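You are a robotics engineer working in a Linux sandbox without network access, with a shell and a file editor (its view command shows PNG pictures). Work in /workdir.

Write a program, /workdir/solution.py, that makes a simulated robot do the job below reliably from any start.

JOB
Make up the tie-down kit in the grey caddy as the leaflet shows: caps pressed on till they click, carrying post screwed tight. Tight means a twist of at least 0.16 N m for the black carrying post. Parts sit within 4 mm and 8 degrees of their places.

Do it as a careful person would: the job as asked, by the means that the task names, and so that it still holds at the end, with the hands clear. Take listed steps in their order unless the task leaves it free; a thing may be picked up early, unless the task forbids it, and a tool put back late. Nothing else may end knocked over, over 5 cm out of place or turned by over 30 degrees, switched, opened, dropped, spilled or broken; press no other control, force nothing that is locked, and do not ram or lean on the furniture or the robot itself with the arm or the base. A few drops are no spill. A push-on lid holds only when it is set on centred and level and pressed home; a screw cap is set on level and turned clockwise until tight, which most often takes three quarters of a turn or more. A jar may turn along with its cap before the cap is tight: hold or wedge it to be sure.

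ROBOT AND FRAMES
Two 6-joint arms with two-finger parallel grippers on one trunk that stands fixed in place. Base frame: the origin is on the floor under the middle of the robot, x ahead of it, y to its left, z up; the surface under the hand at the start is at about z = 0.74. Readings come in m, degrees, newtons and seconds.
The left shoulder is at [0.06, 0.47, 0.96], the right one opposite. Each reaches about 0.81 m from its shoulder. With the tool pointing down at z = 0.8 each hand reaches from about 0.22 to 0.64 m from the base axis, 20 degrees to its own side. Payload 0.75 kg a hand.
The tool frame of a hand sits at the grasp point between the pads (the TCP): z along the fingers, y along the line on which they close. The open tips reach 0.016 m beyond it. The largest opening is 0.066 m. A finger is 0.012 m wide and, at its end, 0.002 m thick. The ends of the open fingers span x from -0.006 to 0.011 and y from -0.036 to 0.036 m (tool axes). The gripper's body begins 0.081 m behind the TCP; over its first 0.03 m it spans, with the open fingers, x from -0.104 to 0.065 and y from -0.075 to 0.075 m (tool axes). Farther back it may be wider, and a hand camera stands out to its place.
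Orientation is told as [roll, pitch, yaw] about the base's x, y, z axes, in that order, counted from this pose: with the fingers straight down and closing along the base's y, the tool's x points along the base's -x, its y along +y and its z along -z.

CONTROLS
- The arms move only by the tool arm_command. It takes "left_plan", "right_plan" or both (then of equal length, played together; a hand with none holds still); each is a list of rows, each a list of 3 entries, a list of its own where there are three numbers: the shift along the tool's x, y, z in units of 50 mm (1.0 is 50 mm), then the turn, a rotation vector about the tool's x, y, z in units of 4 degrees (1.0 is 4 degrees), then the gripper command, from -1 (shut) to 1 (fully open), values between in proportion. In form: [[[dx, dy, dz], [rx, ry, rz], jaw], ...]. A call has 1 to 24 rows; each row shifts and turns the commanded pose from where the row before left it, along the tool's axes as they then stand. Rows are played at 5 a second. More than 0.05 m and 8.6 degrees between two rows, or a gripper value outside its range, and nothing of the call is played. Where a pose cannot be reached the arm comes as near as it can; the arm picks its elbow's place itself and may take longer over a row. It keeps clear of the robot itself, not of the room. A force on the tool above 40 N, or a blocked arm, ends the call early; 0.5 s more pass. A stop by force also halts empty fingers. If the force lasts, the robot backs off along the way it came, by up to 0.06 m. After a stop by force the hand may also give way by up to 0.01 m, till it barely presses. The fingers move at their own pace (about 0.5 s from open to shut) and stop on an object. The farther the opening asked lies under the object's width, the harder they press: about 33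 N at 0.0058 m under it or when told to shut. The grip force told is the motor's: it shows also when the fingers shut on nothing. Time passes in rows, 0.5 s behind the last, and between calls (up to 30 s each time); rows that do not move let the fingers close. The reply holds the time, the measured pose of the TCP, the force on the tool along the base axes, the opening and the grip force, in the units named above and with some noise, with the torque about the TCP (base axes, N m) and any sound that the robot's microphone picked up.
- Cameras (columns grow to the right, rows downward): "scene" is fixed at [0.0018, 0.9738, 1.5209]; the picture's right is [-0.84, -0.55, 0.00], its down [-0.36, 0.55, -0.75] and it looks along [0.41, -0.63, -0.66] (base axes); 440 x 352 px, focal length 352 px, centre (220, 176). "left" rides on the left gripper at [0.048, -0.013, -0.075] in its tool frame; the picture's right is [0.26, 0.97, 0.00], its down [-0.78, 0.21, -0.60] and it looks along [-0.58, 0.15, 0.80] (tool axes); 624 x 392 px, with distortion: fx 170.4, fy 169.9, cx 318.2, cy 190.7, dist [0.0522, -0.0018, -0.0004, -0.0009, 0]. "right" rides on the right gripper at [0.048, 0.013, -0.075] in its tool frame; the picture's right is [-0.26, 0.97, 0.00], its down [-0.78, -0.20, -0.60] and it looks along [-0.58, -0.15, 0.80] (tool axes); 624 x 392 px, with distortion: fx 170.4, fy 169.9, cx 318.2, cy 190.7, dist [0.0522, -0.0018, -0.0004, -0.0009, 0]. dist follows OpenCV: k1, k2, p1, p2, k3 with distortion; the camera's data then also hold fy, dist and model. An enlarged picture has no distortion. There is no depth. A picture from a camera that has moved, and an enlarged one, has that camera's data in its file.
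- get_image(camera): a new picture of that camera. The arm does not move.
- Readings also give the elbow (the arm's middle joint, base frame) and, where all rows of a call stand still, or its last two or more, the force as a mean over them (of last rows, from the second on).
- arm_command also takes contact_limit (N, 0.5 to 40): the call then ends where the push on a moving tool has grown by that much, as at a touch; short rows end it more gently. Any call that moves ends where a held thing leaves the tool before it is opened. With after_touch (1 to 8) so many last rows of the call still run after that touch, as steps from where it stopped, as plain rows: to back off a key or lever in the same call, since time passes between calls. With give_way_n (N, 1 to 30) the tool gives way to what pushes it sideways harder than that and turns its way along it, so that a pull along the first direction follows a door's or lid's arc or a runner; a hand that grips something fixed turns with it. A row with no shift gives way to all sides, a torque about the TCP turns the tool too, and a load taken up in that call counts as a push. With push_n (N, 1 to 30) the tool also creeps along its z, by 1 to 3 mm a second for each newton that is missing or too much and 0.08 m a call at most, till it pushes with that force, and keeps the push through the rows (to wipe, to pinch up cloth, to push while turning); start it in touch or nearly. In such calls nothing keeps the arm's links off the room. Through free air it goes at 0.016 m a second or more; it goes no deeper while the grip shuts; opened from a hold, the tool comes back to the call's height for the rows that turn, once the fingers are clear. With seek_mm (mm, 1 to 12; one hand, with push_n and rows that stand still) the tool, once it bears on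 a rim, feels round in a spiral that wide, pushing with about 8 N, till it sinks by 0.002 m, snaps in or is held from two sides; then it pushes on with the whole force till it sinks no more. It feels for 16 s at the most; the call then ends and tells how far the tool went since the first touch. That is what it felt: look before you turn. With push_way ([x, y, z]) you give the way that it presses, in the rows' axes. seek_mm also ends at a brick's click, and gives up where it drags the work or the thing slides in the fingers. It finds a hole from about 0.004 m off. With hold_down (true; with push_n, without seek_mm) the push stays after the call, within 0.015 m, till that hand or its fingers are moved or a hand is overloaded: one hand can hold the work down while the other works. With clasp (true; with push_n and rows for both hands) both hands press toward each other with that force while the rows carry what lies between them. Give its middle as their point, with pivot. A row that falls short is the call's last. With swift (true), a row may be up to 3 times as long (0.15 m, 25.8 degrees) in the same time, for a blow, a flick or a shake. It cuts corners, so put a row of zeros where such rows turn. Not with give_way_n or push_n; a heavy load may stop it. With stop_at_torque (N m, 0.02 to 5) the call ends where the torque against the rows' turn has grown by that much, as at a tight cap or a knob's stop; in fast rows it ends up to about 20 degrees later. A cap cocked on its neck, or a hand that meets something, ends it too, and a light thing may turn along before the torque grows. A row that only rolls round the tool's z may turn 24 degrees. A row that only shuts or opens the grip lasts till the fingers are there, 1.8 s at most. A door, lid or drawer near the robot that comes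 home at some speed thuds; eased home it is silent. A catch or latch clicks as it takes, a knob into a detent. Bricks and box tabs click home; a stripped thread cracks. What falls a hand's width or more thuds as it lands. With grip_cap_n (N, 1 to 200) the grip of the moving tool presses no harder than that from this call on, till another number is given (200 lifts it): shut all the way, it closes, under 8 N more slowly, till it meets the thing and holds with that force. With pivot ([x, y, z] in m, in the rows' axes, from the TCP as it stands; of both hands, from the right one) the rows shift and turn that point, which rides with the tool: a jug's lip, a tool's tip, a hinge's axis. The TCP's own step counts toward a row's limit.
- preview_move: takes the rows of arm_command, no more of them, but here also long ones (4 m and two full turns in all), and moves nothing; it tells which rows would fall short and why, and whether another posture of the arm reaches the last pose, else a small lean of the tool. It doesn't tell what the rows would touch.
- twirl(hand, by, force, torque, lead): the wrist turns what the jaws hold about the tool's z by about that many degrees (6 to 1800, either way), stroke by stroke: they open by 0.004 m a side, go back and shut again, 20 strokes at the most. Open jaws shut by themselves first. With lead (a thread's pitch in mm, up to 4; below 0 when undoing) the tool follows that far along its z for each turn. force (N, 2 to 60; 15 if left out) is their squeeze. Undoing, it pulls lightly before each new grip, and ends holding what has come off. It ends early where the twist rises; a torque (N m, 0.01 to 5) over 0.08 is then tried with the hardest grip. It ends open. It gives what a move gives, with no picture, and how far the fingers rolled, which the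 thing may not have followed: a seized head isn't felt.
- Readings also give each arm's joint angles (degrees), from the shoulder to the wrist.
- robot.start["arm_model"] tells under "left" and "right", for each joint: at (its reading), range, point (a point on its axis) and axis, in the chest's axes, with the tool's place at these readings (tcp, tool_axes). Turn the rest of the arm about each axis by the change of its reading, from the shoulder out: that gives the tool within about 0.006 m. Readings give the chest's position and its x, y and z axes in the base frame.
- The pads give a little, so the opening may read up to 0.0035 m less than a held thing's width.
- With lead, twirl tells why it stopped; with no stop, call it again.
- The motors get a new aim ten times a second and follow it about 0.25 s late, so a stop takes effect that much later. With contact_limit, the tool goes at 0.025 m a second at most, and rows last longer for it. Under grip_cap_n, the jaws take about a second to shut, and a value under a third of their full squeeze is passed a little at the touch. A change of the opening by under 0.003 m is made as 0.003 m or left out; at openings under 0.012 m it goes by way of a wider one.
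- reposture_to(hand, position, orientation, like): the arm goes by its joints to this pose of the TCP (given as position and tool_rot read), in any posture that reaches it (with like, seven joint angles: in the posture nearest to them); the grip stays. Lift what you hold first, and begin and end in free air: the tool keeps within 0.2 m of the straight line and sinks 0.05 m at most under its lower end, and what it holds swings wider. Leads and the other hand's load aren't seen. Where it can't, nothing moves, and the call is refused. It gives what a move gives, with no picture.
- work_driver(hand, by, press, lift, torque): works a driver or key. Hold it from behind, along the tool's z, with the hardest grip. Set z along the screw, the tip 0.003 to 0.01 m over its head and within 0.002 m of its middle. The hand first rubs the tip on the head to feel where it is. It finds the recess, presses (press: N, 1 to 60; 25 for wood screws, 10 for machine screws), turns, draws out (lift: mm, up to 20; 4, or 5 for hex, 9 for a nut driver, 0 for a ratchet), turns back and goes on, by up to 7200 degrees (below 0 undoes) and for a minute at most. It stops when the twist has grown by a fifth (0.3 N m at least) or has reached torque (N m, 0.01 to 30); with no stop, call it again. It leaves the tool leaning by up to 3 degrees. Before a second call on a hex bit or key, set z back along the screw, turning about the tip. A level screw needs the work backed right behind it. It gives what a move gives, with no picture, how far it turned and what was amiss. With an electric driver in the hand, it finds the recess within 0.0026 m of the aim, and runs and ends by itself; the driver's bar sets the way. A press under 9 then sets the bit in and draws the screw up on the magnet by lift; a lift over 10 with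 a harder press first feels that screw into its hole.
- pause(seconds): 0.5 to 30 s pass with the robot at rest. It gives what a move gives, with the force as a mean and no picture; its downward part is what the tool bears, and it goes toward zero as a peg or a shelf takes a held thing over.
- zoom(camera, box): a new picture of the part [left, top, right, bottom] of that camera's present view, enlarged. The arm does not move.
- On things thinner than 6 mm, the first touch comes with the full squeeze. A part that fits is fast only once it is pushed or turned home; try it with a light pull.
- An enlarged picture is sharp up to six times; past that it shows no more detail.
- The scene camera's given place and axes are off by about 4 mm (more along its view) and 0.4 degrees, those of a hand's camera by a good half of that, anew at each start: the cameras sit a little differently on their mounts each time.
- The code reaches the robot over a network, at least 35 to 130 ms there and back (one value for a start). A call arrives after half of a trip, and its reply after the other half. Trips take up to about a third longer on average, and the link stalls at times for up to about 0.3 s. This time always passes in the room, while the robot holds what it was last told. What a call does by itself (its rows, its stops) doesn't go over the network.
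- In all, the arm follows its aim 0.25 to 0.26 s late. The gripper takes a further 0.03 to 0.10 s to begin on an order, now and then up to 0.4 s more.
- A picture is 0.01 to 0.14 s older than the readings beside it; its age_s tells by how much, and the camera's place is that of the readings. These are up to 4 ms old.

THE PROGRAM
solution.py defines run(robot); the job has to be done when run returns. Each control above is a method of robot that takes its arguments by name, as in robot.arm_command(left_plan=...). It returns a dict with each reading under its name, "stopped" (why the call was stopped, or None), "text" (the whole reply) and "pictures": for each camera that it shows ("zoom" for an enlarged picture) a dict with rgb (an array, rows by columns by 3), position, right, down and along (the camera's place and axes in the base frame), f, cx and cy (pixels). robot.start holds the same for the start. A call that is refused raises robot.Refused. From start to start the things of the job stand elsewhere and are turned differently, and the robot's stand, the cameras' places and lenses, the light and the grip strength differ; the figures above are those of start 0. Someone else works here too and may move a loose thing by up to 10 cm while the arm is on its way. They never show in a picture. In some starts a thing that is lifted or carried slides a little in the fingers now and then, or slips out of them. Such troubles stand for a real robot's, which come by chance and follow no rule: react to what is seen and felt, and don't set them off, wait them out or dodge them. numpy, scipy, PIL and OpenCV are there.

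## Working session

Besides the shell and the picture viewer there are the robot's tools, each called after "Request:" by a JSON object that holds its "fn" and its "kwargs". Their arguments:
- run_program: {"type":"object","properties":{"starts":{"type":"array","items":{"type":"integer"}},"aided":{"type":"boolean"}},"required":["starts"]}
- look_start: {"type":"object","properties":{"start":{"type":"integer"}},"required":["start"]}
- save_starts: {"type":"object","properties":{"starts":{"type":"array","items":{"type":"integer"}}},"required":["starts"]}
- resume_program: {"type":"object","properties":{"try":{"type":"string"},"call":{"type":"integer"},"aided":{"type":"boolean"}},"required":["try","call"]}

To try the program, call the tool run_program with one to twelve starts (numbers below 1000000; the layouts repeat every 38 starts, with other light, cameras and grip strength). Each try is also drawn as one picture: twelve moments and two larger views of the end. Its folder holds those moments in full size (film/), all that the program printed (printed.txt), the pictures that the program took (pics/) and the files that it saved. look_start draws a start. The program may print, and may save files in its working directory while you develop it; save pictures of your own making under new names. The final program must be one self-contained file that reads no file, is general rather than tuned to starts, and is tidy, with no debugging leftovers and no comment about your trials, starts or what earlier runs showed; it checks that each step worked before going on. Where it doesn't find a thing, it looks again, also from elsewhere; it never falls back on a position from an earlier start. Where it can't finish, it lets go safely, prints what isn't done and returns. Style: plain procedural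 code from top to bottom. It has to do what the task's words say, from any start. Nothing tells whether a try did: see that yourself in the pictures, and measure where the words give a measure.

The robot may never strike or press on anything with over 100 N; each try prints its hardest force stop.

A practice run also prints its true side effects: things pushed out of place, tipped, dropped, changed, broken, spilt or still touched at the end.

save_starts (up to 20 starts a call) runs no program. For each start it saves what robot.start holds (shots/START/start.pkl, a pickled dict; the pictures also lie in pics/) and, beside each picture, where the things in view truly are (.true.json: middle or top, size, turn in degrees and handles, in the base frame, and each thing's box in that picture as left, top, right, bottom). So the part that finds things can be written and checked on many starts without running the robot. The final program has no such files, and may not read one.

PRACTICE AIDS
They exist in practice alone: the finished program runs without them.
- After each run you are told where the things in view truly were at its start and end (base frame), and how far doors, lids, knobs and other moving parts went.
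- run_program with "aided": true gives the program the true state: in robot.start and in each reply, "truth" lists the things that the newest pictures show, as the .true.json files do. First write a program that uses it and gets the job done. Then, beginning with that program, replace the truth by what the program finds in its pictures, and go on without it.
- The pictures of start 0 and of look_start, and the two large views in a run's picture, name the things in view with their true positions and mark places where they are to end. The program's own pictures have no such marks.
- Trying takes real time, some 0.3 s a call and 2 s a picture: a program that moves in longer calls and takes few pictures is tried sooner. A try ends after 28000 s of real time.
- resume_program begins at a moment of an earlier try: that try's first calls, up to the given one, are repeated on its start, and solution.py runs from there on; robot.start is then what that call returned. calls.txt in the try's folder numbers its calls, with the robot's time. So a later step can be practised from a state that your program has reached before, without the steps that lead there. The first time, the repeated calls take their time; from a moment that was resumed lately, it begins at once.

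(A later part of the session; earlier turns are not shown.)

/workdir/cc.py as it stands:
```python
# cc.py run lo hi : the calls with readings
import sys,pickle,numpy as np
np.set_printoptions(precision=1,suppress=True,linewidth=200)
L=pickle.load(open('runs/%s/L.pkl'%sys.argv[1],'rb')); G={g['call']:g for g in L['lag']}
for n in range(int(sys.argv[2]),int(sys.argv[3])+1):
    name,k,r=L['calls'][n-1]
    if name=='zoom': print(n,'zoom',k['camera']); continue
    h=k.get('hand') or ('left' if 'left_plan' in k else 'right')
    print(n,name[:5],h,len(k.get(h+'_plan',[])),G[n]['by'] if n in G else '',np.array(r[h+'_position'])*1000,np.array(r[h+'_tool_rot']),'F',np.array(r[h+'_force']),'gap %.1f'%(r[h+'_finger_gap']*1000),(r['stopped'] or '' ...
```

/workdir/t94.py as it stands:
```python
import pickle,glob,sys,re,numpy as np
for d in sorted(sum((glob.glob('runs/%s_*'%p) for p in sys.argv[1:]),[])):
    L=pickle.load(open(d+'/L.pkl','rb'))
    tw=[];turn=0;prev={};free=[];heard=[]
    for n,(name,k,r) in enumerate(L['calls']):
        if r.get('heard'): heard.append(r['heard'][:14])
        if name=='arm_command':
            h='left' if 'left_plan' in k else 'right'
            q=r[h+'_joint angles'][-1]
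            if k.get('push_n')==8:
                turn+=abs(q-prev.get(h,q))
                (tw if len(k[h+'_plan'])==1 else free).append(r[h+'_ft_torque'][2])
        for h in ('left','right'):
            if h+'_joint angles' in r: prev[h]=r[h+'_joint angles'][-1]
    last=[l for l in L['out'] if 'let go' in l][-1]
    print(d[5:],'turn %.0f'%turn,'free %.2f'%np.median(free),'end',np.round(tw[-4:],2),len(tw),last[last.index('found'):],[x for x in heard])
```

View /workdir/v/a.png

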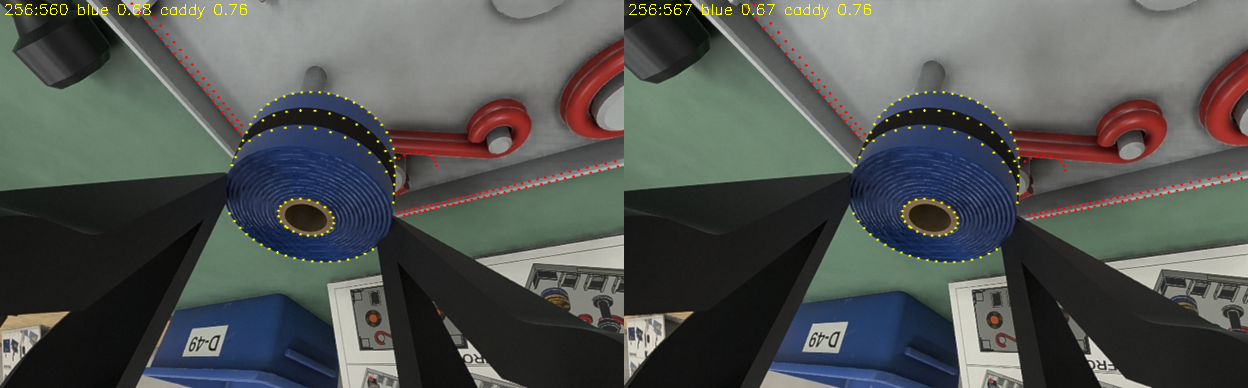

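Request:
{"fn": "run_program", "kwargs": {"starts": [263,264,265,266,267,268,269,270,271,272], "aided": true}}

```text
start 263: the program ran to its end; ended at 1432 s after 898 calls; force stops 0; side effects: none; picture: runs/043_start263/film.png
truly, at the start (base frame, m): grey strap caddy middle [0.534, 0.315, 0.775], turned -88.0 degrees; black corner guard middle [0.34, 0.622, 0.762], turned 12.0 degrees; blue strap coil middle [0.309, 0.702, 0.752], turned -53.0 degrees; red strap hook middle [0.516, 0.061, 0.744], turned -54.0 degrees; cam buckle middle [0.362, -0.134, 0.747], turned -126.0 degrees; black corner guard middle [0.567, 0.541, 0.762], turned 115.0 degrees; blue strap coil middle [0.664, 0.582, 0.752], turned 43.0 degrees; red strap hook middle [0.541, -0.057, 0.744], turned -83.0 degrees; cam buckle middle [0.539, -0.217, 0.747], turned -10.0 degrees; black corner guard middle [0.433, 0.522, 0.762], turned 88.0 degrees; yellow strap coil middle [0.516, 0.671, 0.752], turned -6.0 degrees; red strap hook middle [0.631, 0.03, 0.744], turned 111.0 degrees; cam buckle middle [0.458, -0.067, 0.747], turned -174.0 degrees; black corner guard middle [0.518, 0.768, 0.762], turned 79.0 degrees; yellow strap coil middle [0.598, 0.717, 0.752], turned 70.0 degrees; red strap hook middle [0.635, -0.09, 0.744], turned -40.0 degrees
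truly, at the end (base frame, m): grey strap caddy middle [0.537, 0.312, 0.775], turned -88.0 degrees; black corner guard middle [0.605, 0.449, 0.77], turned -178.0 degrees; blue strap coil middle [0.533, 0.407, 0.76], turned -96.0 degrees; red strap hook middle [0.596, 0.369, 0.752], turned -88.0 degrees; cam buckle middle [0.474, 0.335, 0.755], turned -88.0 degrees; black corner guard middle [0.458, 0.444, 0.77], turned -88.0 degrees; blue strap coil middle [0.541, 0.217, 0.76], turned 0.0 degrees; red strap hook middle [0.601, 0.262, 0.752], turned -87.0 degrees; cam buckle middle [0.478, 0.232, 0.755], turned -88.0 degrees; black corner guard middle [0.468, 0.176, 0.77], turned 2.0 degrees; yellow strap coil middle [0.533, 0.408, 0.785], turned -33.0 degrees; red strap hook middle [0.597, 0.369, 0.76], turned -88.0 degrees; cam buckle middle [0.476, 0.285, 0.755], turned -88.0 degrees; black corner guard middle [0.616, 0.181, 0.77], turned 92.0 degrees; yellow strap coil middle [0.54, 0.218, 0.785], turned 12.0 degrees; red strap hook middle [0.601, 0.262, 0.76], turned -88.0 degrees
seated 19 real s 2530 #898 1432s The kit is made up.

start 264: the program ran to its end; ended at 1623 s after 979 calls; force stops 0; side effects: none; picture: runs/043_start264/film.png
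truly, at the start (base frame, m): grey strap caddy middle [0.459, 0.104, 0.775], turned 180.0 degrees; black corner guard middle [0.326, 0.417, 0.762], turned -145.0 degrees; blue strap coil middle [0.526, 0.509, 0.752], turned -18.0 degrees; red strap hook middle [0.47, -0.093, 0.744], turned -86.0 degrees; cam buckle middle [0.245, -0.018, 0.747], turned 82.0 degrees; black corner guard middle [0.389, 0.676, 0.762], turned 9.0 degrees; blue strap coil middle [0.59, 0.312, 0.752], turned -71.0 degrees; red strap hook middle [0.235, -0.186, 0.744], turned -93.0 degrees; cam buckle middle [0.403, -0.063, 0.747], turned -99.0 degrees; black corner guard middle [0.433, 0.48, 0.762], turned 108.0 degrees; yellow strap coil middle [0.452, 0.279, 0.752], turned 75.0 degrees; red strap hook middle [0.56, -0.122, 0.744], turned 6.0 degrees; cam buckle middle [0.519, -0.39, 0.747], turned -31.0 degrees; black corner guard middle [0.376, 0.264, 0.762], turned -15.0 degrees; red strap hook middle [0.529, -0.221, 0.744], turned -137.0 degrees; cam buckle middle [0.432, -0.263, 0.747], turned -69.0 degrees
truly, at the end (base frame, m): grey strap caddy middle [0.403, 0.085, 0.775], turned -179.0 degrees; black corner guard middle [0.537, 0.012, 0.77], turned 90.0 degrees; blue strap coil middle [0.499, 0.086, 0.76], turned -59.0 degrees; red strap hook middle [0.35, 0.022, 0.752], turned -180.0 degrees; cam buckle middle [0.482, 0.148, 0.755], turned 177.0 degrees; black corner guard middle [0.269, 0.009, 0.77], turned 1.0 degrees; blue strap coil middle [0.309, 0.084, 0.76], turned -102.0 degrees; red strap hook middle [0.351, 0.023, 0.76], turned -179.0 degrees; cam buckle middle [0.429, 0.147, 0.755], turned -179.0 degrees; black corner guard middle [0.537, 0.16, 0.77], turned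 -179.0 degrees; yellow strap coil middle [0.499, 0.086, 0.785], turned 61.0 degrees; red strap hook middle [0.459, 0.024, 0.76], turned -179.0 degrees; cam buckle middle [0.324, 0.147, 0.755], turned -179.0 degrees; black corner guard middle [0.268, 0.158, 0.77], turned -89.0 degrees; yellow strap coil middle [0.309, 0.084, 0.785], turned 39.0 degrees; red strap hook middle [0.459, 0.023, 0.752], turned -179.0 degrees
seated 19 real s 2730 #979 1623s The kit is made up.

start 265: the program ran to its end; ended at 1420 s after 848 calls; force stops 0; side effects: none; picture: runs/043_start265/film.png
truly, at the start (base frame, m): grey strap caddy middle [0.528, 0.32, 0.775], turned -91.0 degrees; black corner guard middle [0.488, 0.55, 0.762], turned 98.0 degrees; blue strap coil middle [0.467, 0.828, 0.752], turned 116.0 degrees; red strap hook middle [0.502, 0.028, 0.744], turned -73.0 degrees; cam buckle middle [0.613, 0.044, 0.747], turned 93.0 degrees; black corner guard middle [0.495, 0.659, 0.762], turned 92.0 degrees; blue strap coil middle [0.39, 0.718, 0.752], turned -124.0 degrees; red strap hook middle [0.309, 0.212, 0.744], turned 64.0 degrees; cam buckle middle [0.665, 0.115, 0.747], turned -98.0 degrees; black corner guard middle [0.575, 0.671, 0.762], turned 19.0 degrees; yellow strap coil middle [0.627, 0.557, 0.752], turned -156.0 degrees; red strap hook middle [0.566, -0.195, 0.744], turned 30.0 degrees; cam buckle middle [0.316, -0.24, 0.747], turned -143.0 degrees; black corner guard middle [0.701, 0.669, 0.762], turned -126.0 degrees; yellow strap coil middle [0.338, 0.808, 0.752], turned -142.0 degrees; red strap hook middle [0.475, -0.073, 0.744], turned -171.0 degrees
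truly, at the end (base frame, m): grey strap caddy middle [0.536, 0.318, 0.775], turned -92.0 degrees; black corner guard middle [0.465, 0.455, 0.77], turned -91.0 degrees; blue strap coil middle [0.532, 0.224, 0.76], turned 41.0 degrees; red strap hook middle [0.595, 0.263, 0.752], turned -92.0 degrees; cam buckle middle [0.471, 0.243, 0.755], turned -92.0 degrees; black corner guard middle [0.613, 0.451, 0.77], turned 178.0 degrees; blue strap coil middle [0.537, 0.413, 0.76], turned -170.0 degrees; red strap hook middle [0.598, 0.371, 0.752], turned -91.0 degrees; cam buckle middle [0.473, 0.294, 0.755], turned -92.0 degrees; black corner guard middle [0.605, 0.182, 0.77], turned 88.0 degrees; yellow strap coil middle [0.538, 0.413, 0.785], turned -170.0 degrees; red strap hook middle [0.599, 0.37, 0.76], turned -92.0 degrees; cam buckle middle [0.473, 0.346, 0.755], turned -92.0 degrees; yellow strap coil middle [0.533, 0.224, 0.785], turned 140.0 degrees; red strap hook middle [0.595, 0.263, 0.76], turned -91.0 degrees; cam buckle middle [0.475, 0.398, 0.755], turned -91.0 degrees
seated 19 real s 2327 #848 1420s The kit is made up.

start 266: the program ran to its end; ended at 1364 s after 835 calls; force stops 0; side effects: none; picture: runs/043_start266/film.png
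truly, at the start (base frame, m): grey strap caddy middle [0.454, 0.263, 0.775], turned -91.0 degrees; black corner guard middle [0.392, 0.643, 0.762], turned -57.0 degrees; blue strap coil middle [0.605, 0.59, 0.752], turned 178.0 degrees; red strap hook middle [0.497, 0.027, 0.744], turned -86.0 degrees; cam buckle middle [0.307, 0.323, 0.747], turned -15.0 degrees; black corner guard middle [0.481, 0.697, 0.762], turned 155.0 degrees; blue strap coil middle [0.509, 0.486, 0.752], turned -109.0 degrees; red strap hook middle [0.449, -0.121, 0.744], turned 124.0 degrees; cam buckle middle [0.397, -0.282, 0.747], turned -144.0 degrees; black corner guard middle [0.306, 0.683, 0.762], turned -162.0 degrees; yellow strap coil middle [0.633, 0.686, 0.752], turned -20.0 degrees; red strap hook middle [0.27, -0.09, 0.744], turned -87.0 degrees; cam buckle middle [0.597, -0.222, 0.747], turned -102.0 degrees; black corner guard middle [0.475, 0.611, 0.762], turned -82.0 degrees; yellow strap coil middle [0.388, 0.565, 0.752], turned 2.0 degrees; red strap hook middle [0.572, -0.12, 0.744], turned 48.0 degrees
truly, at the end (base frame, m): grey strap caddy middle [0.457, 0.261, 0.775], turned -92.0 degrees; black corner guard middle [0.387, 0.398, 0.77], turned -92.0 degrees; blue strap coil middle [0.454, 0.166, 0.76], turned 131.0 degrees; red strap hook middle [0.518, 0.206, 0.752], turned -91.0 degrees; cam buckle middle [0.397, 0.341, 0.755], turned -92.0 degrees; black corner guard middle [0.379, 0.129, 0.77], turned -1.0 degrees; blue strap coil middle [0.459, 0.356, 0.76], turned -126.0 degrees; red strap hook middle [0.521, 0.314, 0.76], turned -92.0 degrees; cam buckle middle [0.395, 0.289, 0.755], turned -91.0 degrees; black corner guard middle [0.534, 0.394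, 0.77], turned 178.0 degrees; yellow strap coil middle [0.454, 0.166, 0.785], turned -81.0 degrees; red strap hook middle [0.52, 0.315, 0.752], turned -92.0 degrees; cam buckle middle [0.393, 0.186, 0.755], turned -92.0 degrees; black corner guard middle [0.527, 0.126, 0.77], turned 88.0 degrees; yellow strap coil middle [0.46, 0.356, 0.785], turned -32.0 degrees; red strap hook middle [0.517, 0.206, 0.76], turned -92.0 degrees
seated 19 real s 2413 #835 1364s The kit is made up.

start 267: the program ran to its end; ended at 1569 s after 920 calls; force stops 0; side effects: none; picture: runs/043_start267/film.png
truly, at the start (base frame, m): grey strap caddy middle [0.46, 0.2, 0.775], turned -90.0 degrees; black corner guard middle [0.508, 0.701, 0.762], turned -78.0 degrees; blue strap coil middle [0.374, 0.586, 0.752], turned 153.0 degrees; red strap hook middle [0.519, -0.047, 0.744], turned 88.0 degrees; cam buckle middle [0.373, -0.027, 0.747], turned -73.0 degrees; black corner guard middle [0.287, 0.299, 0.762], turned 145.0 degrees; blue strap coil middle [0.641, 0.507, 0.752], turned 140.0 degrees; red strap hook middle [0.416, -0.29, 0.744], turned -31.0 degrees; cam buckle middle [0.439, -0.004, 0.747], turned -167.0 degrees; black corner guard middle [0.276, 0.378, 0.762], turned 96.0 degrees; yellow strap coil middle [0.375, 0.499, 0.752], turned 105.0 degrees; red strap hook middle [0.618, -0.009, 0.744], turned -77.0 degrees; cam buckle middle [0.284, 0.199, 0.747], turned 15.0 degrees; black corner guard middle [0.502, 0.604, 0.762], turned 25.0 degrees; yellow strap coil middle [0.483, 0.439, 0.752], turned -80.0 degrees; red strap hook middle [0.603, -0.194, 0.744], turned -83.0 degrees
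truly, at the end (base frame, m): grey strap caddy middle [0.467, 0.193, 0.775], turned -94.0 degrees; black corner guard middle [0.384, 0.064, 0.77], turned -4.0 degrees; blue strap coil middle [0.472, 0.288, 0.76], turned 105.0 degrees; red strap hook middle [0.525, 0.136, 0.752], turned -94.0 degrees; cam buckle middle [0.404, 0.17, 0.755], turned -94.0 degrees; black corner guard middle [0.532, 0.054, 0.77], turned 86.0 degrees; blue strap coil middle [0.461, 0.098, 0.76], turned 93.0 degrees; red strap hook middle [0.532, 0.243, 0.752], turned -94.0 degrees; cam buckle middle [0.411, 0.274, 0.755], turned -93.0 degrees; black corner guard middle [0.402, 0.331, 0.77], turned -93.0 degrees; yellow strap coil middle [0.461, 0.099, 0.785], turned 57.0 degrees; red strap hook middle [0.525, 0.136, 0.76], turned -94.0 degrees; cam buckle middle [0.406, 0.222, 0.755], turned -94.0 degrees; black corner guard middle [0.549, 0.321, 0.77], turned 176.0 degrees; yellow strap coil middle [0.473, 0.288, 0.785], turned -99.0 degrees; red strap hook middle [0.532, 0.243, 0.76], turned -94.0 degrees
seated 19 real s 2817 #920 1569s The kit is made up.

start 268: the program ran to its end; ended at 1555 s after 972 calls; force stops 0; side effects: none; picture: runs/043_start268/film.png
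truly, at the start (base frame, m): grey strap caddy middle [0.547, 0.212, 0.775], turned -90.0 degrees; black corner guard middle [0.63, 0.555, 0.762], turned -80.0 degrees; blue strap coil middle [0.328, 0.522, 0.752], turned -173.0 degrees; red strap hook middle [0.449, -0.114, 0.744], turned 68.0 degrees; cam buckle middle [0.395, -0.011, 0.747], turned -43.0 degrees; black corner guard middle [0.291, 0.354, 0.762], turned -96.0 degrees; blue strap coil middle [0.636, 0.433, 0.752], turned -145.0 degrees; red strap hook middle [0.641, -0.215, 0.744], turned 104.0 degrees; cam buckle middle [0.489, -0.203, 0.747], turned -100.0 degrees; black corner guard middle [0.514, 0.762, 0.762], turned 25.0 degrees; yellow strap coil middle [0.503, 0.442, 0.752], turned -105.0 degrees; red strap hook middle [0.595, -0.071, 0.744], turned 25.0 degrees; cam buckle middle [0.299, 0.18, 0.747], turned 138.0 degrees; black corner guard middle [0.502, 0.566, 0.762], turned -142.0 degrees; yellow strap coil middle [0.738, 0.487, 0.752], turned -51.0 degrees; red strap hook middle [0.531, -0.309, 0.744], turned 40.0 degrees
truly, at the end (base frame, m): grey strap caddy middle [0.519, 0.222, 0.775], turned -90.0 degrees; black corner guard middle [0.592, 0.357, 0.77], turned -180.0 degrees; blue strap coil middle [0.519, 0.317, 0.76], turned 155.0 degrees; red strap hook middle [0.581, 0.168, 0.752], turned -90.0 degrees; cam buckle middle [0.458, 0.247, 0.755], turned -89.0 degrees; black corner guard middle [0.444, 0.356, 0.77], turned -90.0 degrees; blue strap coil middle [0.519, 0.127, 0.76], turned -174.0 degrees; red strap hook middle [0.581, 0.277, 0.76], turned -89.0 degrees; cam buckle middle [0.458, 0.143, 0.755], turned -90.0 degrees; black corner guard middle [0.445, 0.088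, 0.77], turned 0.0 degrees; yellow strap coil middle [0.52, 0.317, 0.785], turned -118.0 degrees; red strap hook middle [0.581, 0.169, 0.76], turned -90.0 degrees; cam buckle middle [0.457, 0.3, 0.755], turned -90.0 degrees; black corner guard middle [0.593, 0.089, 0.77], turned 90.0 degrees; yellow strap coil middle [0.52, 0.126, 0.785], turned -97.0 degrees; red strap hook middle [0.582, 0.277, 0.752], turned -90.0 degrees
seated 19 real s 2673 #972 1555s The kit is made up.

start 269: the program ran to its end; ended at 1517 s after 879 calls; force stops 0; side effects: none; picture: runs/043_start269/film.png
truly, at the start (base frame, m): grey strap caddy middle [0.341, 0.273, 0.775], turned -171.0 degrees; black corner guard middle [0.562, 0.616, 0.762], turned -13.0 degrees; blue strap coil middle [0.363, 0.684, 0.752], turned -47.0 degrees; red strap hook middle [0.446, 0.074, 0.744], turned 43.0 degrees; cam buckle middle [0.355, -0.162, 0.747], turned -107.0 degrees; black corner guard middle [0.393, 0.452, 0.762], turned 177.0 degrees; blue strap coil middle [0.556, 0.51, 0.752], turned -95.0 degrees; red strap hook middle [0.239, -0.13, 0.744], turned -58.0 degrees; cam buckle middle [0.336, -0.316, 0.747], turned -73.0 degrees; black corner guard middle [0.256, 0.46, 0.762], turned -35.0 degrees; yellow strap coil middle [0.409, 0.558, 0.752], turned -98.0 degrees; red strap hook middle [0.363, -0.048, 0.744], turned 72.0 degrees; cam buckle middle [0.486, -0.072, 0.747], turned 3.0 degrees; black corner guard middle [0.308, 0.545, 0.762], turned 23.0 degrees; yellow strap coil middle [0.675, 0.49, 0.752], turned 53.0 degrees; red strap hook middle [0.542, -0.302, 0.744], turned 48.0 degrees
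truly, at the end (base frame, m): grey strap caddy middle [0.375, 0.264, 0.775], turned -174.0 degrees; black corner guard middle [0.248, 0.176, 0.77], turned 5.0 degrees; blue strap coil middle [0.469, 0.274, 0.76], turned -104.0 degrees; red strap hook middle [0.435, 0.208, 0.752], turned -174.0 degrees; cam buckle middle [0.446, 0.333, 0.755], turned -175.0 degrees; black corner guard middle [0.516, 0.203, 0.77], turned 96.0 degrees; blue strap coil middle [0.281, 0.254, 0.76], turned -122.0 degrees; red strap hook middle [0.327, 0.197, 0.76], turned -175.0 degrees; cam buckle middle [0.394, 0.328, 0.755], turned -174.0 degrees; black corner guard middle [0.501, 0.351, 0.77], turned -175.0 degrees; yellow strap coil middle [0.47, 0.272, 0.785], turned -138.0 degrees; red strap hook middle [0.327, 0.197, 0.752], turned -174.0 degrees; cam buckle middle [0.342, 0.323, 0.755], turned -174.0 degrees; black corner guard middle [0.234, 0.324, 0.77], turned -84.0 degrees; yellow strap coil middle [0.281, 0.254, 0.785], turned -62.0 degrees; red strap hook middle [0.436, 0.207, 0.76], turned -174.0 degrees
seated 19 real s 2719 #879 1517s The kit is made up.

start 270: the program ran to its end; ended at 1637 s after 1009 calls; force stops 0; side effects: none; picture: runs/043_start270/film.png
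truly, at the start (base frame, m): grey strap caddy middle [0.41, 0.15, 0.775], turned -90.0 degrees; black corner guard middle [0.204, 0.506, 0.762], turned 68.0 degrees; blue strap coil middle [0.478, 0.526, 0.752], turned -55.0 degrees; red strap hook middle [0.563, -0.031, 0.744], turned -111.0 degrees; cam buckle middle [0.249, 0.068, 0.747], turned -92.0 degrees; black corner guard middle [0.403, 0.692, 0.762], turned -57.0 degrees; blue strap coil middle [0.516, 0.372, 0.752], turned 1.0 degrees; red strap hook middle [0.385, -0.243, 0.744], turned 8.0 degrees; cam buckle middle [0.299, -0.394, 0.747], turned -128.0 degrees; black corner guard middle [0.279, 0.569, 0.762], turned 37.0 degrees; yellow strap coil middle [0.641, 0.395, 0.752], turned 147.0 degrees; red strap hook middle [0.259, -0.271, 0.744], turned 79.0 degrees; cam buckle middle [0.543, -0.312, 0.747], turned 153.0 degrees; black corner guard middle [0.371, 0.58, 0.762], turned -123.0 degrees; yellow strap coil middle [0.326, 0.439, 0.752], turned -160.0 degrees; red strap hook middle [0.52, -0.182, 0.744], turned -1.0 degrees
truly, at the end (base frame, m): grey strap caddy middle [0.415, 0.144, 0.775], turned -91.0 degrees; black corner guard middle [0.344, 0.28, 0.77], turned -91.0 degrees; blue strap coil middle [0.412, 0.049, 0.76], turned -116.0 degrees; red strap hook middle [0.475, 0.09, 0.76], turned -91.0 degrees; cam buckle middle [0.355, 0.224, 0.755], turned -91.0 degrees; black corner guard middle [0.337, 0.013, 0.77], turned -1.0 degrees; blue strap coil middle [0.417, 0.239, 0.76], turned -17.0 degrees; red strap hook middle [0.478, 0.198, 0.76], turned -92.0 degrees; cam buckle middle [0.353, 0.12, 0.755], turned -92.0 degrees; black corner guard middle [0.485, 0.008, 0.77],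 turned 88.0 degrees; yellow strap coil middle [0.412, 0.049, 0.785], turned 102.0 degrees; red strap hook middle [0.479, 0.197, 0.752], turned -91.0 degrees; cam buckle middle [0.351, 0.067, 0.755], turned -91.0 degrees; black corner guard middle [0.492, 0.276, 0.77], turned 179.0 degrees; yellow strap coil middle [0.417, 0.24, 0.785], turned 167.0 degrees; red strap hook middle [0.475, 0.09, 0.752], turned -92.0 degrees
seated 19 real s 2778 #1009 1637s The kit is made up.

start 271: the program ran to its end; ended at 4440 s after 2898 calls; force stops 0; side effects: kit post on the floor; picture: runs/043_start271/film.png
truly, at the start (base frame, m): grey strap caddy middle [0.525, 0.204, 0.775], turned -91.0 degrees; black corner guard middle [0.46, 0.576, 0.762], turned -134.0 degrees; blue strap coil middle [0.372, 0.569, 0.752], turned 34.0 degrees; red strap hook middle [0.526, -0.092, 0.744], turned -66.0 degrees; cam buckle middle [0.325, 0.176, 0.747], turned -59.0 degrees; black corner guard middle [0.372, 0.461, 0.762], turned -179.0 degrees; blue strap coil middle [0.765, 0.511, 0.752], turned -17.0 degrees; red strap hook middle [0.408, -0.278, 0.744], turned 29.0 degrees; cam buckle middle [0.322, -0.179, 0.747], turned -171.0 degrees; black corner guard middle [0.716, 0.673, 0.762], turned -65.0 degrees; yellow strap coil middle [0.443, 0.712, 0.752], turned -15.0 degrees; red strap hook middle [0.611, -0.069, 0.744], turned -91.0 degrees; cam buckle middle [0.34, 0.022, 0.747], turned 109.0 degrees; black corner guard middle [0.34, 0.273, 0.762], turned -88.0 degrees; yellow strap coil middle [0.676, 0.52, 0.752], turned -126.0 degrees; red strap hook middle [0.548, -0.305, 0.744], turned -56.0 degrees
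truly, at the end (base frame, m): grey strap caddy middle [0.518, 0.213, 0.775], turned -91.0 degrees; black corner guard middle [0.448, 0.348, 0.77], turned -92.0 degrees; blue strap coil middle [0.52, 0.308, 0.76], turned -2.0 degrees; red strap hook middle [0.581, 0.267, 0.76], turned -91.0 degrees; cam buckle middle [0.459, 0.293, 0.755], turned -91.0 degrees; black corner guard middle [0.589, 0.078, 0.77], turned 89.0 degrees; blue strap coil middle [0.517, 0.118, 0.76], turned 11.0 degrees; red strap hook middle [0.581, 0.267, 0.752], turned -91.0 degrees; cam buckle middle [0.456, 0.188, 0.755], turned -91.0 degrees; black corner guard middle [0.441, 0.081, 0.77], turned -1.0 degrees; yellow strap coil middle [0.52, 0.309, 0.785], turned -63.0 degrees; red strap hook middle [0.579, 0.158, 0.76], turned -92.0 degrees; cam buckle middle [0.457, 0.24, 0.755], turned -91.0 degrees; black corner guard middle [0.595, 0.346, 0.77], turned 179.0 degrees; yellow strap coil middle [0.517, 0.118, 0.785], turned -173.0 degrees; red strap hook middle [0.579, 0.159, 0.752], turned -92.0 degrees
seated 18 real s 4579 #2898 4440s Not done: post

start 272: the program ran to its end; ended at 1575 s after 1057 calls; force stops 0; side effects: none; picture: runs/043_start272/film.png
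truly, at the start (base frame, m): grey strap caddy middle [0.35, 0.087, 0.775], turned 96.0 degrees; black corner guard middle [0.234, 0.384, 0.762], turned 95.0 degrees; blue strap coil middle [0.498, 0.56, 0.752], turned 16.0 degrees; red strap hook middle [0.529, -0.352, 0.744], turned -76.0 degrees; cam buckle middle [0.527, -0.056, 0.747], turned 112.0 degrees; black corner guard middle [0.205, 0.477, 0.762], turned 83.0 degrees; blue strap coil middle [0.494, 0.325, 0.752], turned 135.0 degrees; red strap hook middle [0.425, -0.249, 0.744], turned 76.0 degrees; cam buckle middle [0.334, -0.215, 0.747], turned 136.0 degrees; black corner guard middle [0.305, 0.477, 0.762], turned -157.0 degrees; yellow strap coil middle [0.312, 0.347, 0.752], turned -139.0 degrees; red strap hook middle [0.539, -0.15, 0.744], turned -127.0 degrees; black corner guard middle [0.412, 0.328, 0.762], turned -95.0 degrees; yellow strap coil middle [0.713, 0.377, 0.752], turned 159.0 degrees; red strap hook middle [0.399, -0.391, 0.744], turned -61.0 degrees; cam buckle middle [0.365, -0.139, 0.747], turned 161.0 degrees
truly, at the end (base frame, m): grey strap caddy middle [0.35, 0.081, 0.775], turned 95.0 degrees; black corner guard middle [0.436, -0.046, 0.77], turned 95.0 degrees; blue strap coil middle [0.358, -0.015, 0.76], turned -52.0 degrees; red strap hook middle [0.294, 0.02, 0.76], turned 95.0 degrees; cam buckle middle [0.414, 0.059, 0.755], turned 94.0 degrees; black corner guard middle [0.412, 0.221, 0.77], turned -175.0 degrees; blue strap coil middle [0.343, 0.175, 0.76], turned 111.0 degrees; red strap hook middle [0.284, 0.128, 0.752], turned 96.0 degrees; cam buckle middle [0.409, 0.112, 0.755], turned 95.0 degrees; black corner guard middle [0.289, -0.059, 0.77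], turned 5.0 degrees; yellow strap coil middle [0.358, -0.015, 0.785], turned -167.0 degrees; red strap hook middle [0.284, 0.127, 0.76], turned 95.0 degrees; cam buckle middle [0.405, 0.163, 0.755], turned 95.0 degrees; black corner guard middle [0.265, 0.207, 0.77], turned -85.0 degrees; yellow strap coil middle [0.343, 0.175, 0.785], turned 87.0 degrees; red strap hook middle [0.294, 0.02, 0.752], turned 95.0 degrees
seated 19 real s 2893 #1057 1575s The kit is made up.
```

```bash
cd /workdir; ls runs | tail -15; grep -n -i "post" runs/043_start271/out.txt | head -80
```

```text
041_start259
041_start260
041_start261
041_start262
042_start259
043_start263
043_start264
043_start265
043_start266
043_start267
043_start268
043_start269
043_start270
043_start271
043_start272
1:#128 153s survey [526.8 200.8 268.7] blue(378,573|0.76) blue(773,506|0.73) buckle(320,-183|0.85) buckle(327,175|0.83) buckle(339,20|0.81) buckle(587,-209|0.75) cap(443,444|0.85) cap(502,639|0.83) guard(723,670|0.83) guard(465,572|0.81) guard(377,459|0.75) guard(343,271|0.71) hook(406,-281|0.86) hook(611,-73|0.85) hook(525,-97|0.82) hook(546,-309|0.82) post(376,-82|0.81) yellow(685,517|0.72) yellow(452,714|0.71) ?? 
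74:#705 1134s survey [520.  209.6 268.3] blue(773,505|0.73) cap(442,436|0.85) cap(502,639|0.81) guard(723,669|0.79) guard(344,272|0.79) guard(377,459|0.78) guard(465,572|0.74) post(301,-76|0.79) yellow(685,516|0.72) yellow(450,713|0.70) ?? 
124:#1000 1572s   plan post [301.  -75.6 758.3]  cost 8.5 right w40 tilt 1 stop [294.5 -79.8]
125:#1006 1586s   plan post [298.4 -74.6 758. ]  cost 8.5 right w40 tilt 1 stop [294.5 -79.8]
126:#1023 1612s   plan post [ 320. -124.  758.]  cost 5.9 right w40 tilt 45 stop [328. 112.]
127:#1028 1623s   plan post [ 320.7 -122.7  758. ]  cost 5.9 right w40 tilt 45 stop [328. 112.]
128:#1044 1649s   plan post [328. 112. 791.]  cost 0.0 left w40 tilt 1 stop None
129:#1050 1661s   plan post [327.  112.3 791. ]  cost 0.0 left w40 tilt 1 stop None
131:#1059 1677s the post has left the fingers
133:#1080 1697s   stray? post 0.02 [429.7 271.6 854.8] lean 90 in []
134:#1080 1697s   stray? post 0.15 [749.2 143.2 758.3] lean 90 out []
135:#1080 1697s   stray? post 0.22 [598.2  98.1 776.6] lean 90 in []
136:#1080 1697s   stray? post -0.70 [843.9 -45.2 792.2] lean 90 out []
140:#1167 1812s   stray? post -0.06 [472.4 412.3 765.3] lean 90 out []
141:#1167 1812s   stray? post -0.20 [241.7  91.9 758.3] lean 90 out []
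142:#1167 1812s   stray? post -0.09 [663.7 465.  769. ] lean 90 out []
143:#1167 1812s   stray? post -0.16 [254.9 331.6 784.7] lean 90 out []
144:#1167 1812s   stray? post -0.41 [799.8 478.  802.1] lean 1 out []
145:#1167 1812s   stray? post -0.12 [936.4 152.2 783. ] lean 90 out []
146:#1167 1812s   stray? post -0.28 [875.7 120.1 779.1] lean 90 out []
147:#1167 1812s   stray? post -0.45 [821.7 418.  815. ] lean 90 out []
148:#1167 1812s no post is in sight
150:#1188 1860s   stray? post 0.06 [427.1 268.8 848.7] lean 90 in []
151:#1188 1860s   stray? post -0.03 [599.  183.6 820.2] lean 90 in []
152:#1188 1860s   stray? post 0.22 [597.1  98.3 777.2] lean 90 in []
153:#1188 1860s   stray? post 0.06 [296.2 155.4 798.8] lean 90 out []
154:#1188 1860s   stray? post -0.58 [ 953.4 -112.7  758.3] lean 90 out []
158:#1275 1976s   stray? post -0.20 [542.1 335.4 786.3] lean 90 in []
159:#1275 1976s   stray? post -0.23 [506.4 372.1 804.5] lean 90 out []
160:#1275 1976s   stray? post 0.02 [464.4 413.4 758.3] lean 90 out []
161:#1275 1976s   stray? post -0.16 [240.3  92.5 758.3] lean 90 out []
162:#1275 1976s   stray? post -0.07 [660.9 464.3 768.9] lean 90 out []
163:#1275 1976s   stray? post -0.16 [256.9 -31.7 758.3] lean 90 out []
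164:#1275 1976s   stray? post -0.56 [923.1 156.8 758.3] lean 90 out []
165:#1275 1976s   stray? post -0.81 [923.8 115.1 758.3] lean 90 out []
166:#1275 1976s no post is in sight
168:#1296 2026s   stray? post 0.06 [427.2 269.5 850.4] lean 90 in []
169:#1296 2026s   stray? post -0.04 [597.4 185.8 820. ] lean 90 in []
170:#1296 2026s   stray? post 0.22 [598.2  97.9 776.5] lean 90 in []
171:#1296 2026s   stray? post 0.07 [300.1 162.1 805.9] lean 90 out []
175:#1383 2140s   stray? post -0.21 [541.  335.6 787.2] lean 90 in []
176:#1383 2140s   stray? post 0.11 [559.3  91.6 766.3] lean 90 in []
177:#1383 2140s   stray? post -0.16 [536.8 348.6 789.5] lean 90 in []
178:#1383 2140s   stray? post 0.04 [464.5 412.5 758.3] lean 90 out []
179:#1383 2140s   stray? post -0.15 [236.8  92.3 758.3] lean 90 out []
180:#1383 2140s   stray? post -0.07 [661.7 464.4 769. ] lean 90 out []
181:#1383 2140s   stray? post -0.21 [266.1 326.4 777.8] lean 90 out []
182:#1383 2140s   stray? post -0.21 [237.4 -33.8 758.3] lean 90 out []
183:#1383 2140s no post is in sight
185:#1404 2188s   stray? post 0.05 [426.5 269.7 848. ] lean 90 in []
186:#1404 2188s   stray? post 0.15 [747.4 142.2 758.3] lean 90 out []
187:#1404 2188s   stray? post -0.11 [602.5 121.5 794.6] lean 90 in []
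188:#1404 2188s   stray? post -0.67 [829.7 -34.4 800.8] lean 90 out []
192:#1491 2303s   stray? post -0.22 [541.  335.3 787. ] lean 90 in []
193:#1491 2303s   stray? post -0.03 [436.1 114.7 766.3] lean 90 in []
194:#1491 2303s   stray? post -0.10 [537.7 350.2 790.8] lean 90 in []
195:#1491 2303s   stray? post -0.03 [472.6 408.7 764.7] lean 90 out []
196:#1491 2303s   stray? post -0.21 [265.2 119.4 758.3] lean 90 out []
197:#1491 2303s   stray? post -0.17 [967.3 158.8 758.3] lean 90 out []
198:#1491 2303s   stray? post -0.77 [919.9 119.7 758.3] lean 90 out []
199:#1491 2303s   stray? post -0.46 [821.8 416.3 814.8] lean 90 out []
200:#1491 2303s no post is in sight
202:#1512 2352s   stray? post 0.22 [596.7  98.1 777.8] lean 90 in []
203:#1512 2352s   stray? post 0.04 [299.2 161.9 808. ] lean 90 out []
204:#1512 2352s   stray? post -0.54 [1029.5 -161.5  758.3] lean 90 out []
208:#1599 2465s   stray? post -0.20 [541.6 335.6 786.5] lean 90 in []
209:#1599 2465s   stray? post -0.21 [506.5 370.5 797.6] lean 90 out []
210:#1599 2465s   stray? post 0.05 [463.6 408.6 758.3] lean 90 out []
211:#1599 2465s   stray? post -0.21 [239.1  93.  758.3] lean 90 out []
212:#1599 2465s   stray? post -0.07 [661.1 463.9 769.1] lean 90 out []
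213:#1599 2465s   stray? post -0.18 [265.9 327.5 779.1] lean 90 out []
214:#1599 2465s   stray? post -0.26 [ 244.3 -132.   758.3] lean 90 out []
215:#1599 2465s   stray? post -0.53 [912.1 145.4 780.9] lean 90 out []
216:#1599 2465s no post is in sight
218:#1620 2513s   stray? post -0.10 [605.2 121.3 792. ] lean 90 in []
219:#1620 2513s   stray? post 0.17 [292.9 157.2 803.7] lean 90 out []
223:#1707 2624s   stray? post -0.21 [540.4 335.  787.4] lean 90 in []
224:#1707 2624s   stray? post 0.00 [439.3 112.9 766.3] lean 90 in []
225:#1707 2624s   stray? post -0.20 [507.1 371.  801. ] lean 90 out []
226:#1707 2624s   stray? post -0.05 [465.5 404.8 758.3] lean 90 out []
```

```bash
cd /workdir; (ulimit -v 3000000; timeout 250 python3 vf.py 043; timeout 250 python3 t94.py 043) 2>&1 | tail -40
```

```text
043_start263 15 worst 1.5 mm 1 deg | 043_start264 15 worst 1.7 mm 3 deg | 043_start265 15 worst 1.9 mm 1 deg | 043_start266 15 worst 1.6 mm 1 deg | 043_start267 15 worst 1.3 mm 1 deg | 043_start268 15 worst 1.4 mm 1 deg | 043_start269 15 worst 2.1 mm 1 deg | 043_start270 15 worst 1.5 mm 1 deg | 043_start271 15 worst 1.7 mm 1 deg | 043_start272 15 worst 2.1 mm 1 deg | 
guard 40 median [ 0.6  0.3 -0.5 -0.2] mean [ 0.5  0.3 -0.5 -0.1] 5% [-0.4 -0.7 -0.5 -0.7] 95% [ 1.5  1.4 -0.5  0.5]
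blue 20 median [-0.  -0.3 -0.4  0. ] mean [-0.2 -0.3 -0.4  0. ] 5% [-1.  -1.4 -0.4  0. ] 95% [ 0.2  0.6 -0.4  0. ]
hook 40 median [-0.5 -0.3  0.  -0.2] mean [-0.6 -0.2  0.  -0. ] 5% [-1.5 -1.5  0.  -0.7] 95% [0.5 0.6 0.  0.7]
buckle 30 median [-0.2  0.   0.  -0.2] mean [-0.2  0.1  0.  -0.2] 5% [-1.5 -0.8  0.  -0.9] 95% [0.9 1.1 0.  0.6]
yellow 20 median [-0.6 -0.  -0.4  0. ] mean [-0.5  0.1 -0.4  0. ] 5% [-1.1 -0.8 -0.4  0. ] 95% [ 0.1  1.3 -0.4  0. ]
numpy/_core/fromnumeric.py:3860: RuntimeWarning: Mean of empty slice.
  return _methods._mean(a, axis=axis, dtype=dtype,
numpy/_core/_methods.py:144: RuntimeWarning: invalid value encountered in scalar divide
  ret = ret.dtype.type(ret / rcount)
043_start263 turn 1441 free 0.06 end [0.31 0.36 0.32 0.61] 13 found 0.86 0.5 mm aside, 1.3 mm above, 0.2 degrees ['snap', 'snap']
043_start264 turn 1451 free 0.05 end [0.23 0.59] 2 found 0.87 1.1 mm aside, 1.5 mm above, 0.1 degrees ['snap', 'snap']
043_start265 turn 1439 free 0.06 end [0.28 0.27 0.25 0.52] 13 found 0.84 0.3 mm aside, 1.0 mm above, 0.2 degrees ['snap', 'snap']
043_start266 turn 1445 free 0.04 end [0.35 0.29 0.35 0.58] 13 found 0.84 0.8 mm aside, 1.1 mm above, 0.1 degrees ['snap', 'snap']
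043_start267 turn 1636 free 0.05 end [0.4  0.36 0.41 0.68] 11 found 0.94 0.7 mm aside, 0.2 mm above, 0.3 degrees ['snap', 'snap']
043_start268 turn 1442 free 0.04 end [0.37 0.33 0.33 0.48] 12 found 0.82 0.6 mm aside, 1.0 mm above, 0.1 degrees ['snap', 'snap']
043_start269 turn 1438 free 0.08 end [0.33 0.36 0.41 0.73] 15 found 0.86 0.6 mm aside, 1.2 mm above, 0.3 degrees ['snap', 'snap']
043_start270 turn 1427 free 0.07 end [0.29 0.29 0.3  0.56] 16 found 0.81 0.8 mm aside, 1.6 mm above, 0.3 degrees ['snap', 'snap']
043_start271 turn 0 free nan end [] 0 found 0.21 4.5 mm aside, 6.2 mm above, 1.9 degrees ['snap', 'snap', 'thud, thud']
043_start272 turn 1440 free 0.06 end [0.29 0.31 0.28 0.69] 14 found 0.80 0.9 mm aside, 0.3 mm above, 0.3 degrees ['snap', 'snap']
```

```bash
cd /workdir; sed -n 120,134p runs/043_start271/out.txt | cut -c1-260; python3 cc.py 043_start271 1040 1064 | cut -c1-260; ls runs/043_start271 runs/043_start271/film
```

```text
#970 1537s   plan guard [321.7  46.4 762.5]  cost 0.2 left w4 tilt 1 stop None
#986 1558s guard: 4.9 mm aside, 19.7 mm above, 0.1 degrees off its seat
#996 1566s guard: 1.8 mm aside, 3.0 mm above, 2.2 degrees off its seat
#1000 1572s    let go: found 0.85 1.8 mm aside, -2.2 mm above, 1.3 degrees
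#1000 1572s   plan post [301.  -75.6 758.3]  cost 8.5 right w40 tilt 1 stop [294.5 -79.8]
#1006 1586s   plan post [298.4 -74.6 758. ]  cost 8.5 right w40 tilt 1 stop [294.5 -79.8]
#1023 1612s   plan post [ 320. -124.  758.]  cost 5.9 right w40 tilt 45 stop [328. 112.]
#1028 1623s   plan post [ 320.7 -122.7  758. ]  cost 5.9 right w40 tilt 45 stop [328. 112.]
#1044 1649s   plan post [328. 112. 791.]  cost 0.0 left w40 tilt 1 stop None
#1050 1661s   plan post [327.  112.3 791. ]  cost 0.0 left w40 tilt 1 stop None
#1057 1675s    ! arm_command {'heard': 'thud, thud'} 
#1059 1677s the post has left the fingers
#1080 1697s    let go: found 0.21 4.7 mm aside, 5.6 mm above, 2.6 degrees
#1080 1697s   stray? post 0.02 [429.7 271.6 854.8] lean 90 in []
#1080 1697s   stray? post 0.15 [749.2 143.2 758.3] lean 90 out []
1040 arm_c right 2 set_down [316.1 112.2 853.5] [  1.1 -41.7  30.9] F [-3.2 -7.2  0.3] gap 38.5  [-0.  -0.2  0.7 -0.2 -0.4  0.4]
1041 arm_c right 5 lower [316.9 114.3 843.8] [  1.4 -42.   30.7] F [-2.2 -6.   3.7] gap 38.5  [-0.1 -0.2  0.1 -0.1 -0.2  0.2]
1042 arm_c right 2 lower [316.9 114.5 843.8] [  1.3 -42.   30.8] F [-0.4 -3.2  3.6] gap 38.5  [-0.  -0.1 -0.1 -0.1 -0.2  0.1]
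1043 arm_c right 3 let_go [316.7 114.4 843.8] [  1.3 -41.9  30.7] F [ 0.4 -0.4  0.4] gap 44.4  [ 0.   0.  -0.1  0.2  0.2 -0.1]
1044 arm_c right 7 let_go [317.1 114.1 885.4] [  1.6 -41.8  30.2] F [ 0.4 -0.4 -2.5] gap 44.4  [-0.1 -0.1 -0.1  0.4  0.3 -0. ]
1045 arm_c right 24 park [ 313.1 -442.9 1030.8] [ 1.1 -1.1  6.2] F [-3.8  0.4 -3.3] gap 44.4  [ 0.1  0.3 -0.1  0.1  0.1  0.1]
1046 repos right 0  [ 313.1 -443.2 1030.9] [ 1.1 -1.1  6.2] F [-3.9  1.3 -2. ] gap 44.4  
1047 arm_c left 17 take [329.3 118.3 885. ] [  0.3   1.2 -45.7] F [ 1.5 -1.   2.2] gap 65.8  [ 0.2  0.4 -0.3 -0.1  0.   0.2]
1048 repos left 0  [328.5 118.  884.1] [  0.6   1.3 -46. ] F [ 2.  -1.7  1.4] gap 65.8  
1049 arm_c left 1 take [328.4 118.2 883.9] [  0.6   1.3 -46.1] F [ 0.8 -1.1  2.7] gap 65.8  [ 0.  -0.   0.1  0.  -0.1  0.1]
1050 zoom left
1051 arm_c left 4 grip [326.9 118.9 874.1] [  0.3   0.9 -59.9] F [ 1.3 -1.4  1.8] gap 52.8  [-0.1 -0.2  0.2  0.2 -0.1 -0.5]
1052 arm_c left 3 align [327.5 117.8 865.5] [  0.3   0.8 -60.1] F [ 0.8 -1.7  1.8] gap 52.8  [-0.1 -0.1 -0.1  0.2 -0.1 -0.3]
1053 arm_c left 7 lower [326.8 118.6 846.3] [  0.3   0.8 -60.2] F [ 0.5 -1.3  1.3] gap 52.8  [-0.1 -0.2  0.2  0.2 -0.3 -0.3]
1054 arm_c left 3 lower [327.1 118.7 842.5] [  0.3   1.  -60.2] F [-0.2 -0.6  1.3] gap 52.8  [-0.1 -0.1  0.   0.3 -0.1 -0.3]
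1055 arm_c left 3 grip [327.2 118.5 842.3] [  0.1   0.9 -60.2] F [ 1.1 -0.5  8.3] gap 38.5  [ 0.1  0.   0.  -0.2 -0.1  0.2]
1056 arm_c left 4 take [326.9 118.9 856.7] [  0.    1.2 -60.3] F [-0.8  0.4 -4.3] gap 39.5  [ 0.1  0.2 -0.  -0.1 -0.   0.1]
1057 arm_c left 15 insert [514.  218.8 862.7] [  0.9   2.7 -32. ] F [-8.1  4.1 -0.4] gap 0.0  [-0.   1.1  1.1  0.8 -0.4 -0.3]
1058 repos left 0  [516.2 215.4 867.8] [  0.3   2.1 -31.7] F [-5.   2.7 -2.3] gap 0.0  
1059 arm_c left 1 look_at_load [516.9 215.2 868.4] [  0.3   2.  -31.7] F [-4.8  1.7 -1. ] gap 0.0  [ 0.   0.  -0.2 -0.   0.1  0. ]
1060 repos left 0  [516.6 215.6 866.2] [  0.3   2.3 -31.7] F [-0.6  0.4  2.4] gap 0.0  
1061 arm_c left 2 recover [515.8 215.1 865.6] [  0.1   2.4 -31.6] F [ 1.5 -1.4  2.7] gap 8.0  [-0.   0.   0.1 -0.2  0.  -0.1]
1062 arm_c left 3 recover [516.4 216.3 885.3] [  0.4   2.4 -31.7] F [-0.6  0.5 -3.2] gap 8.0  [ 0.  -0.   0.1  0.3 -0.1  0.1]
1063 arm_c left 11 look_near [480.1 236.3 920. ] [  4.8  -4.5 -75.2] F [ 7.1 -3.8  0.7] gap 66.1  [ 0.  -0.1  0.  -0.1 -0.1 -0.2]
1064 repos left 0  [480.3 237.  920.1] [  4.9  -4.4 -75.3] F [ 7.3 -4.   0.7] gap 66.1  
runs/043_start271:
L.pkl
calls.txt
film
film.png
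map1167.png
map1275.png
map128.png
map1383.png
map1491.png
map1599.png
map1707.png
map1815.png
map1923.png
map2031.png
map2139.png
map2247.png
map2355.png
map2463.png
map2571.png
map2679.png
map2787.png
map2895.png
map705.png
out.txt
pics
printed.txt
solution.py

runs/043_start271/film:
00_0s.png
01_81s.png
02_212s.png
03_414s.png
04_817s.png
05_1114s.png
06_1521s.png
07_2079s.png
08_2870s.png
09_3351s.png
10_3938s.png
11_4440s.png
```

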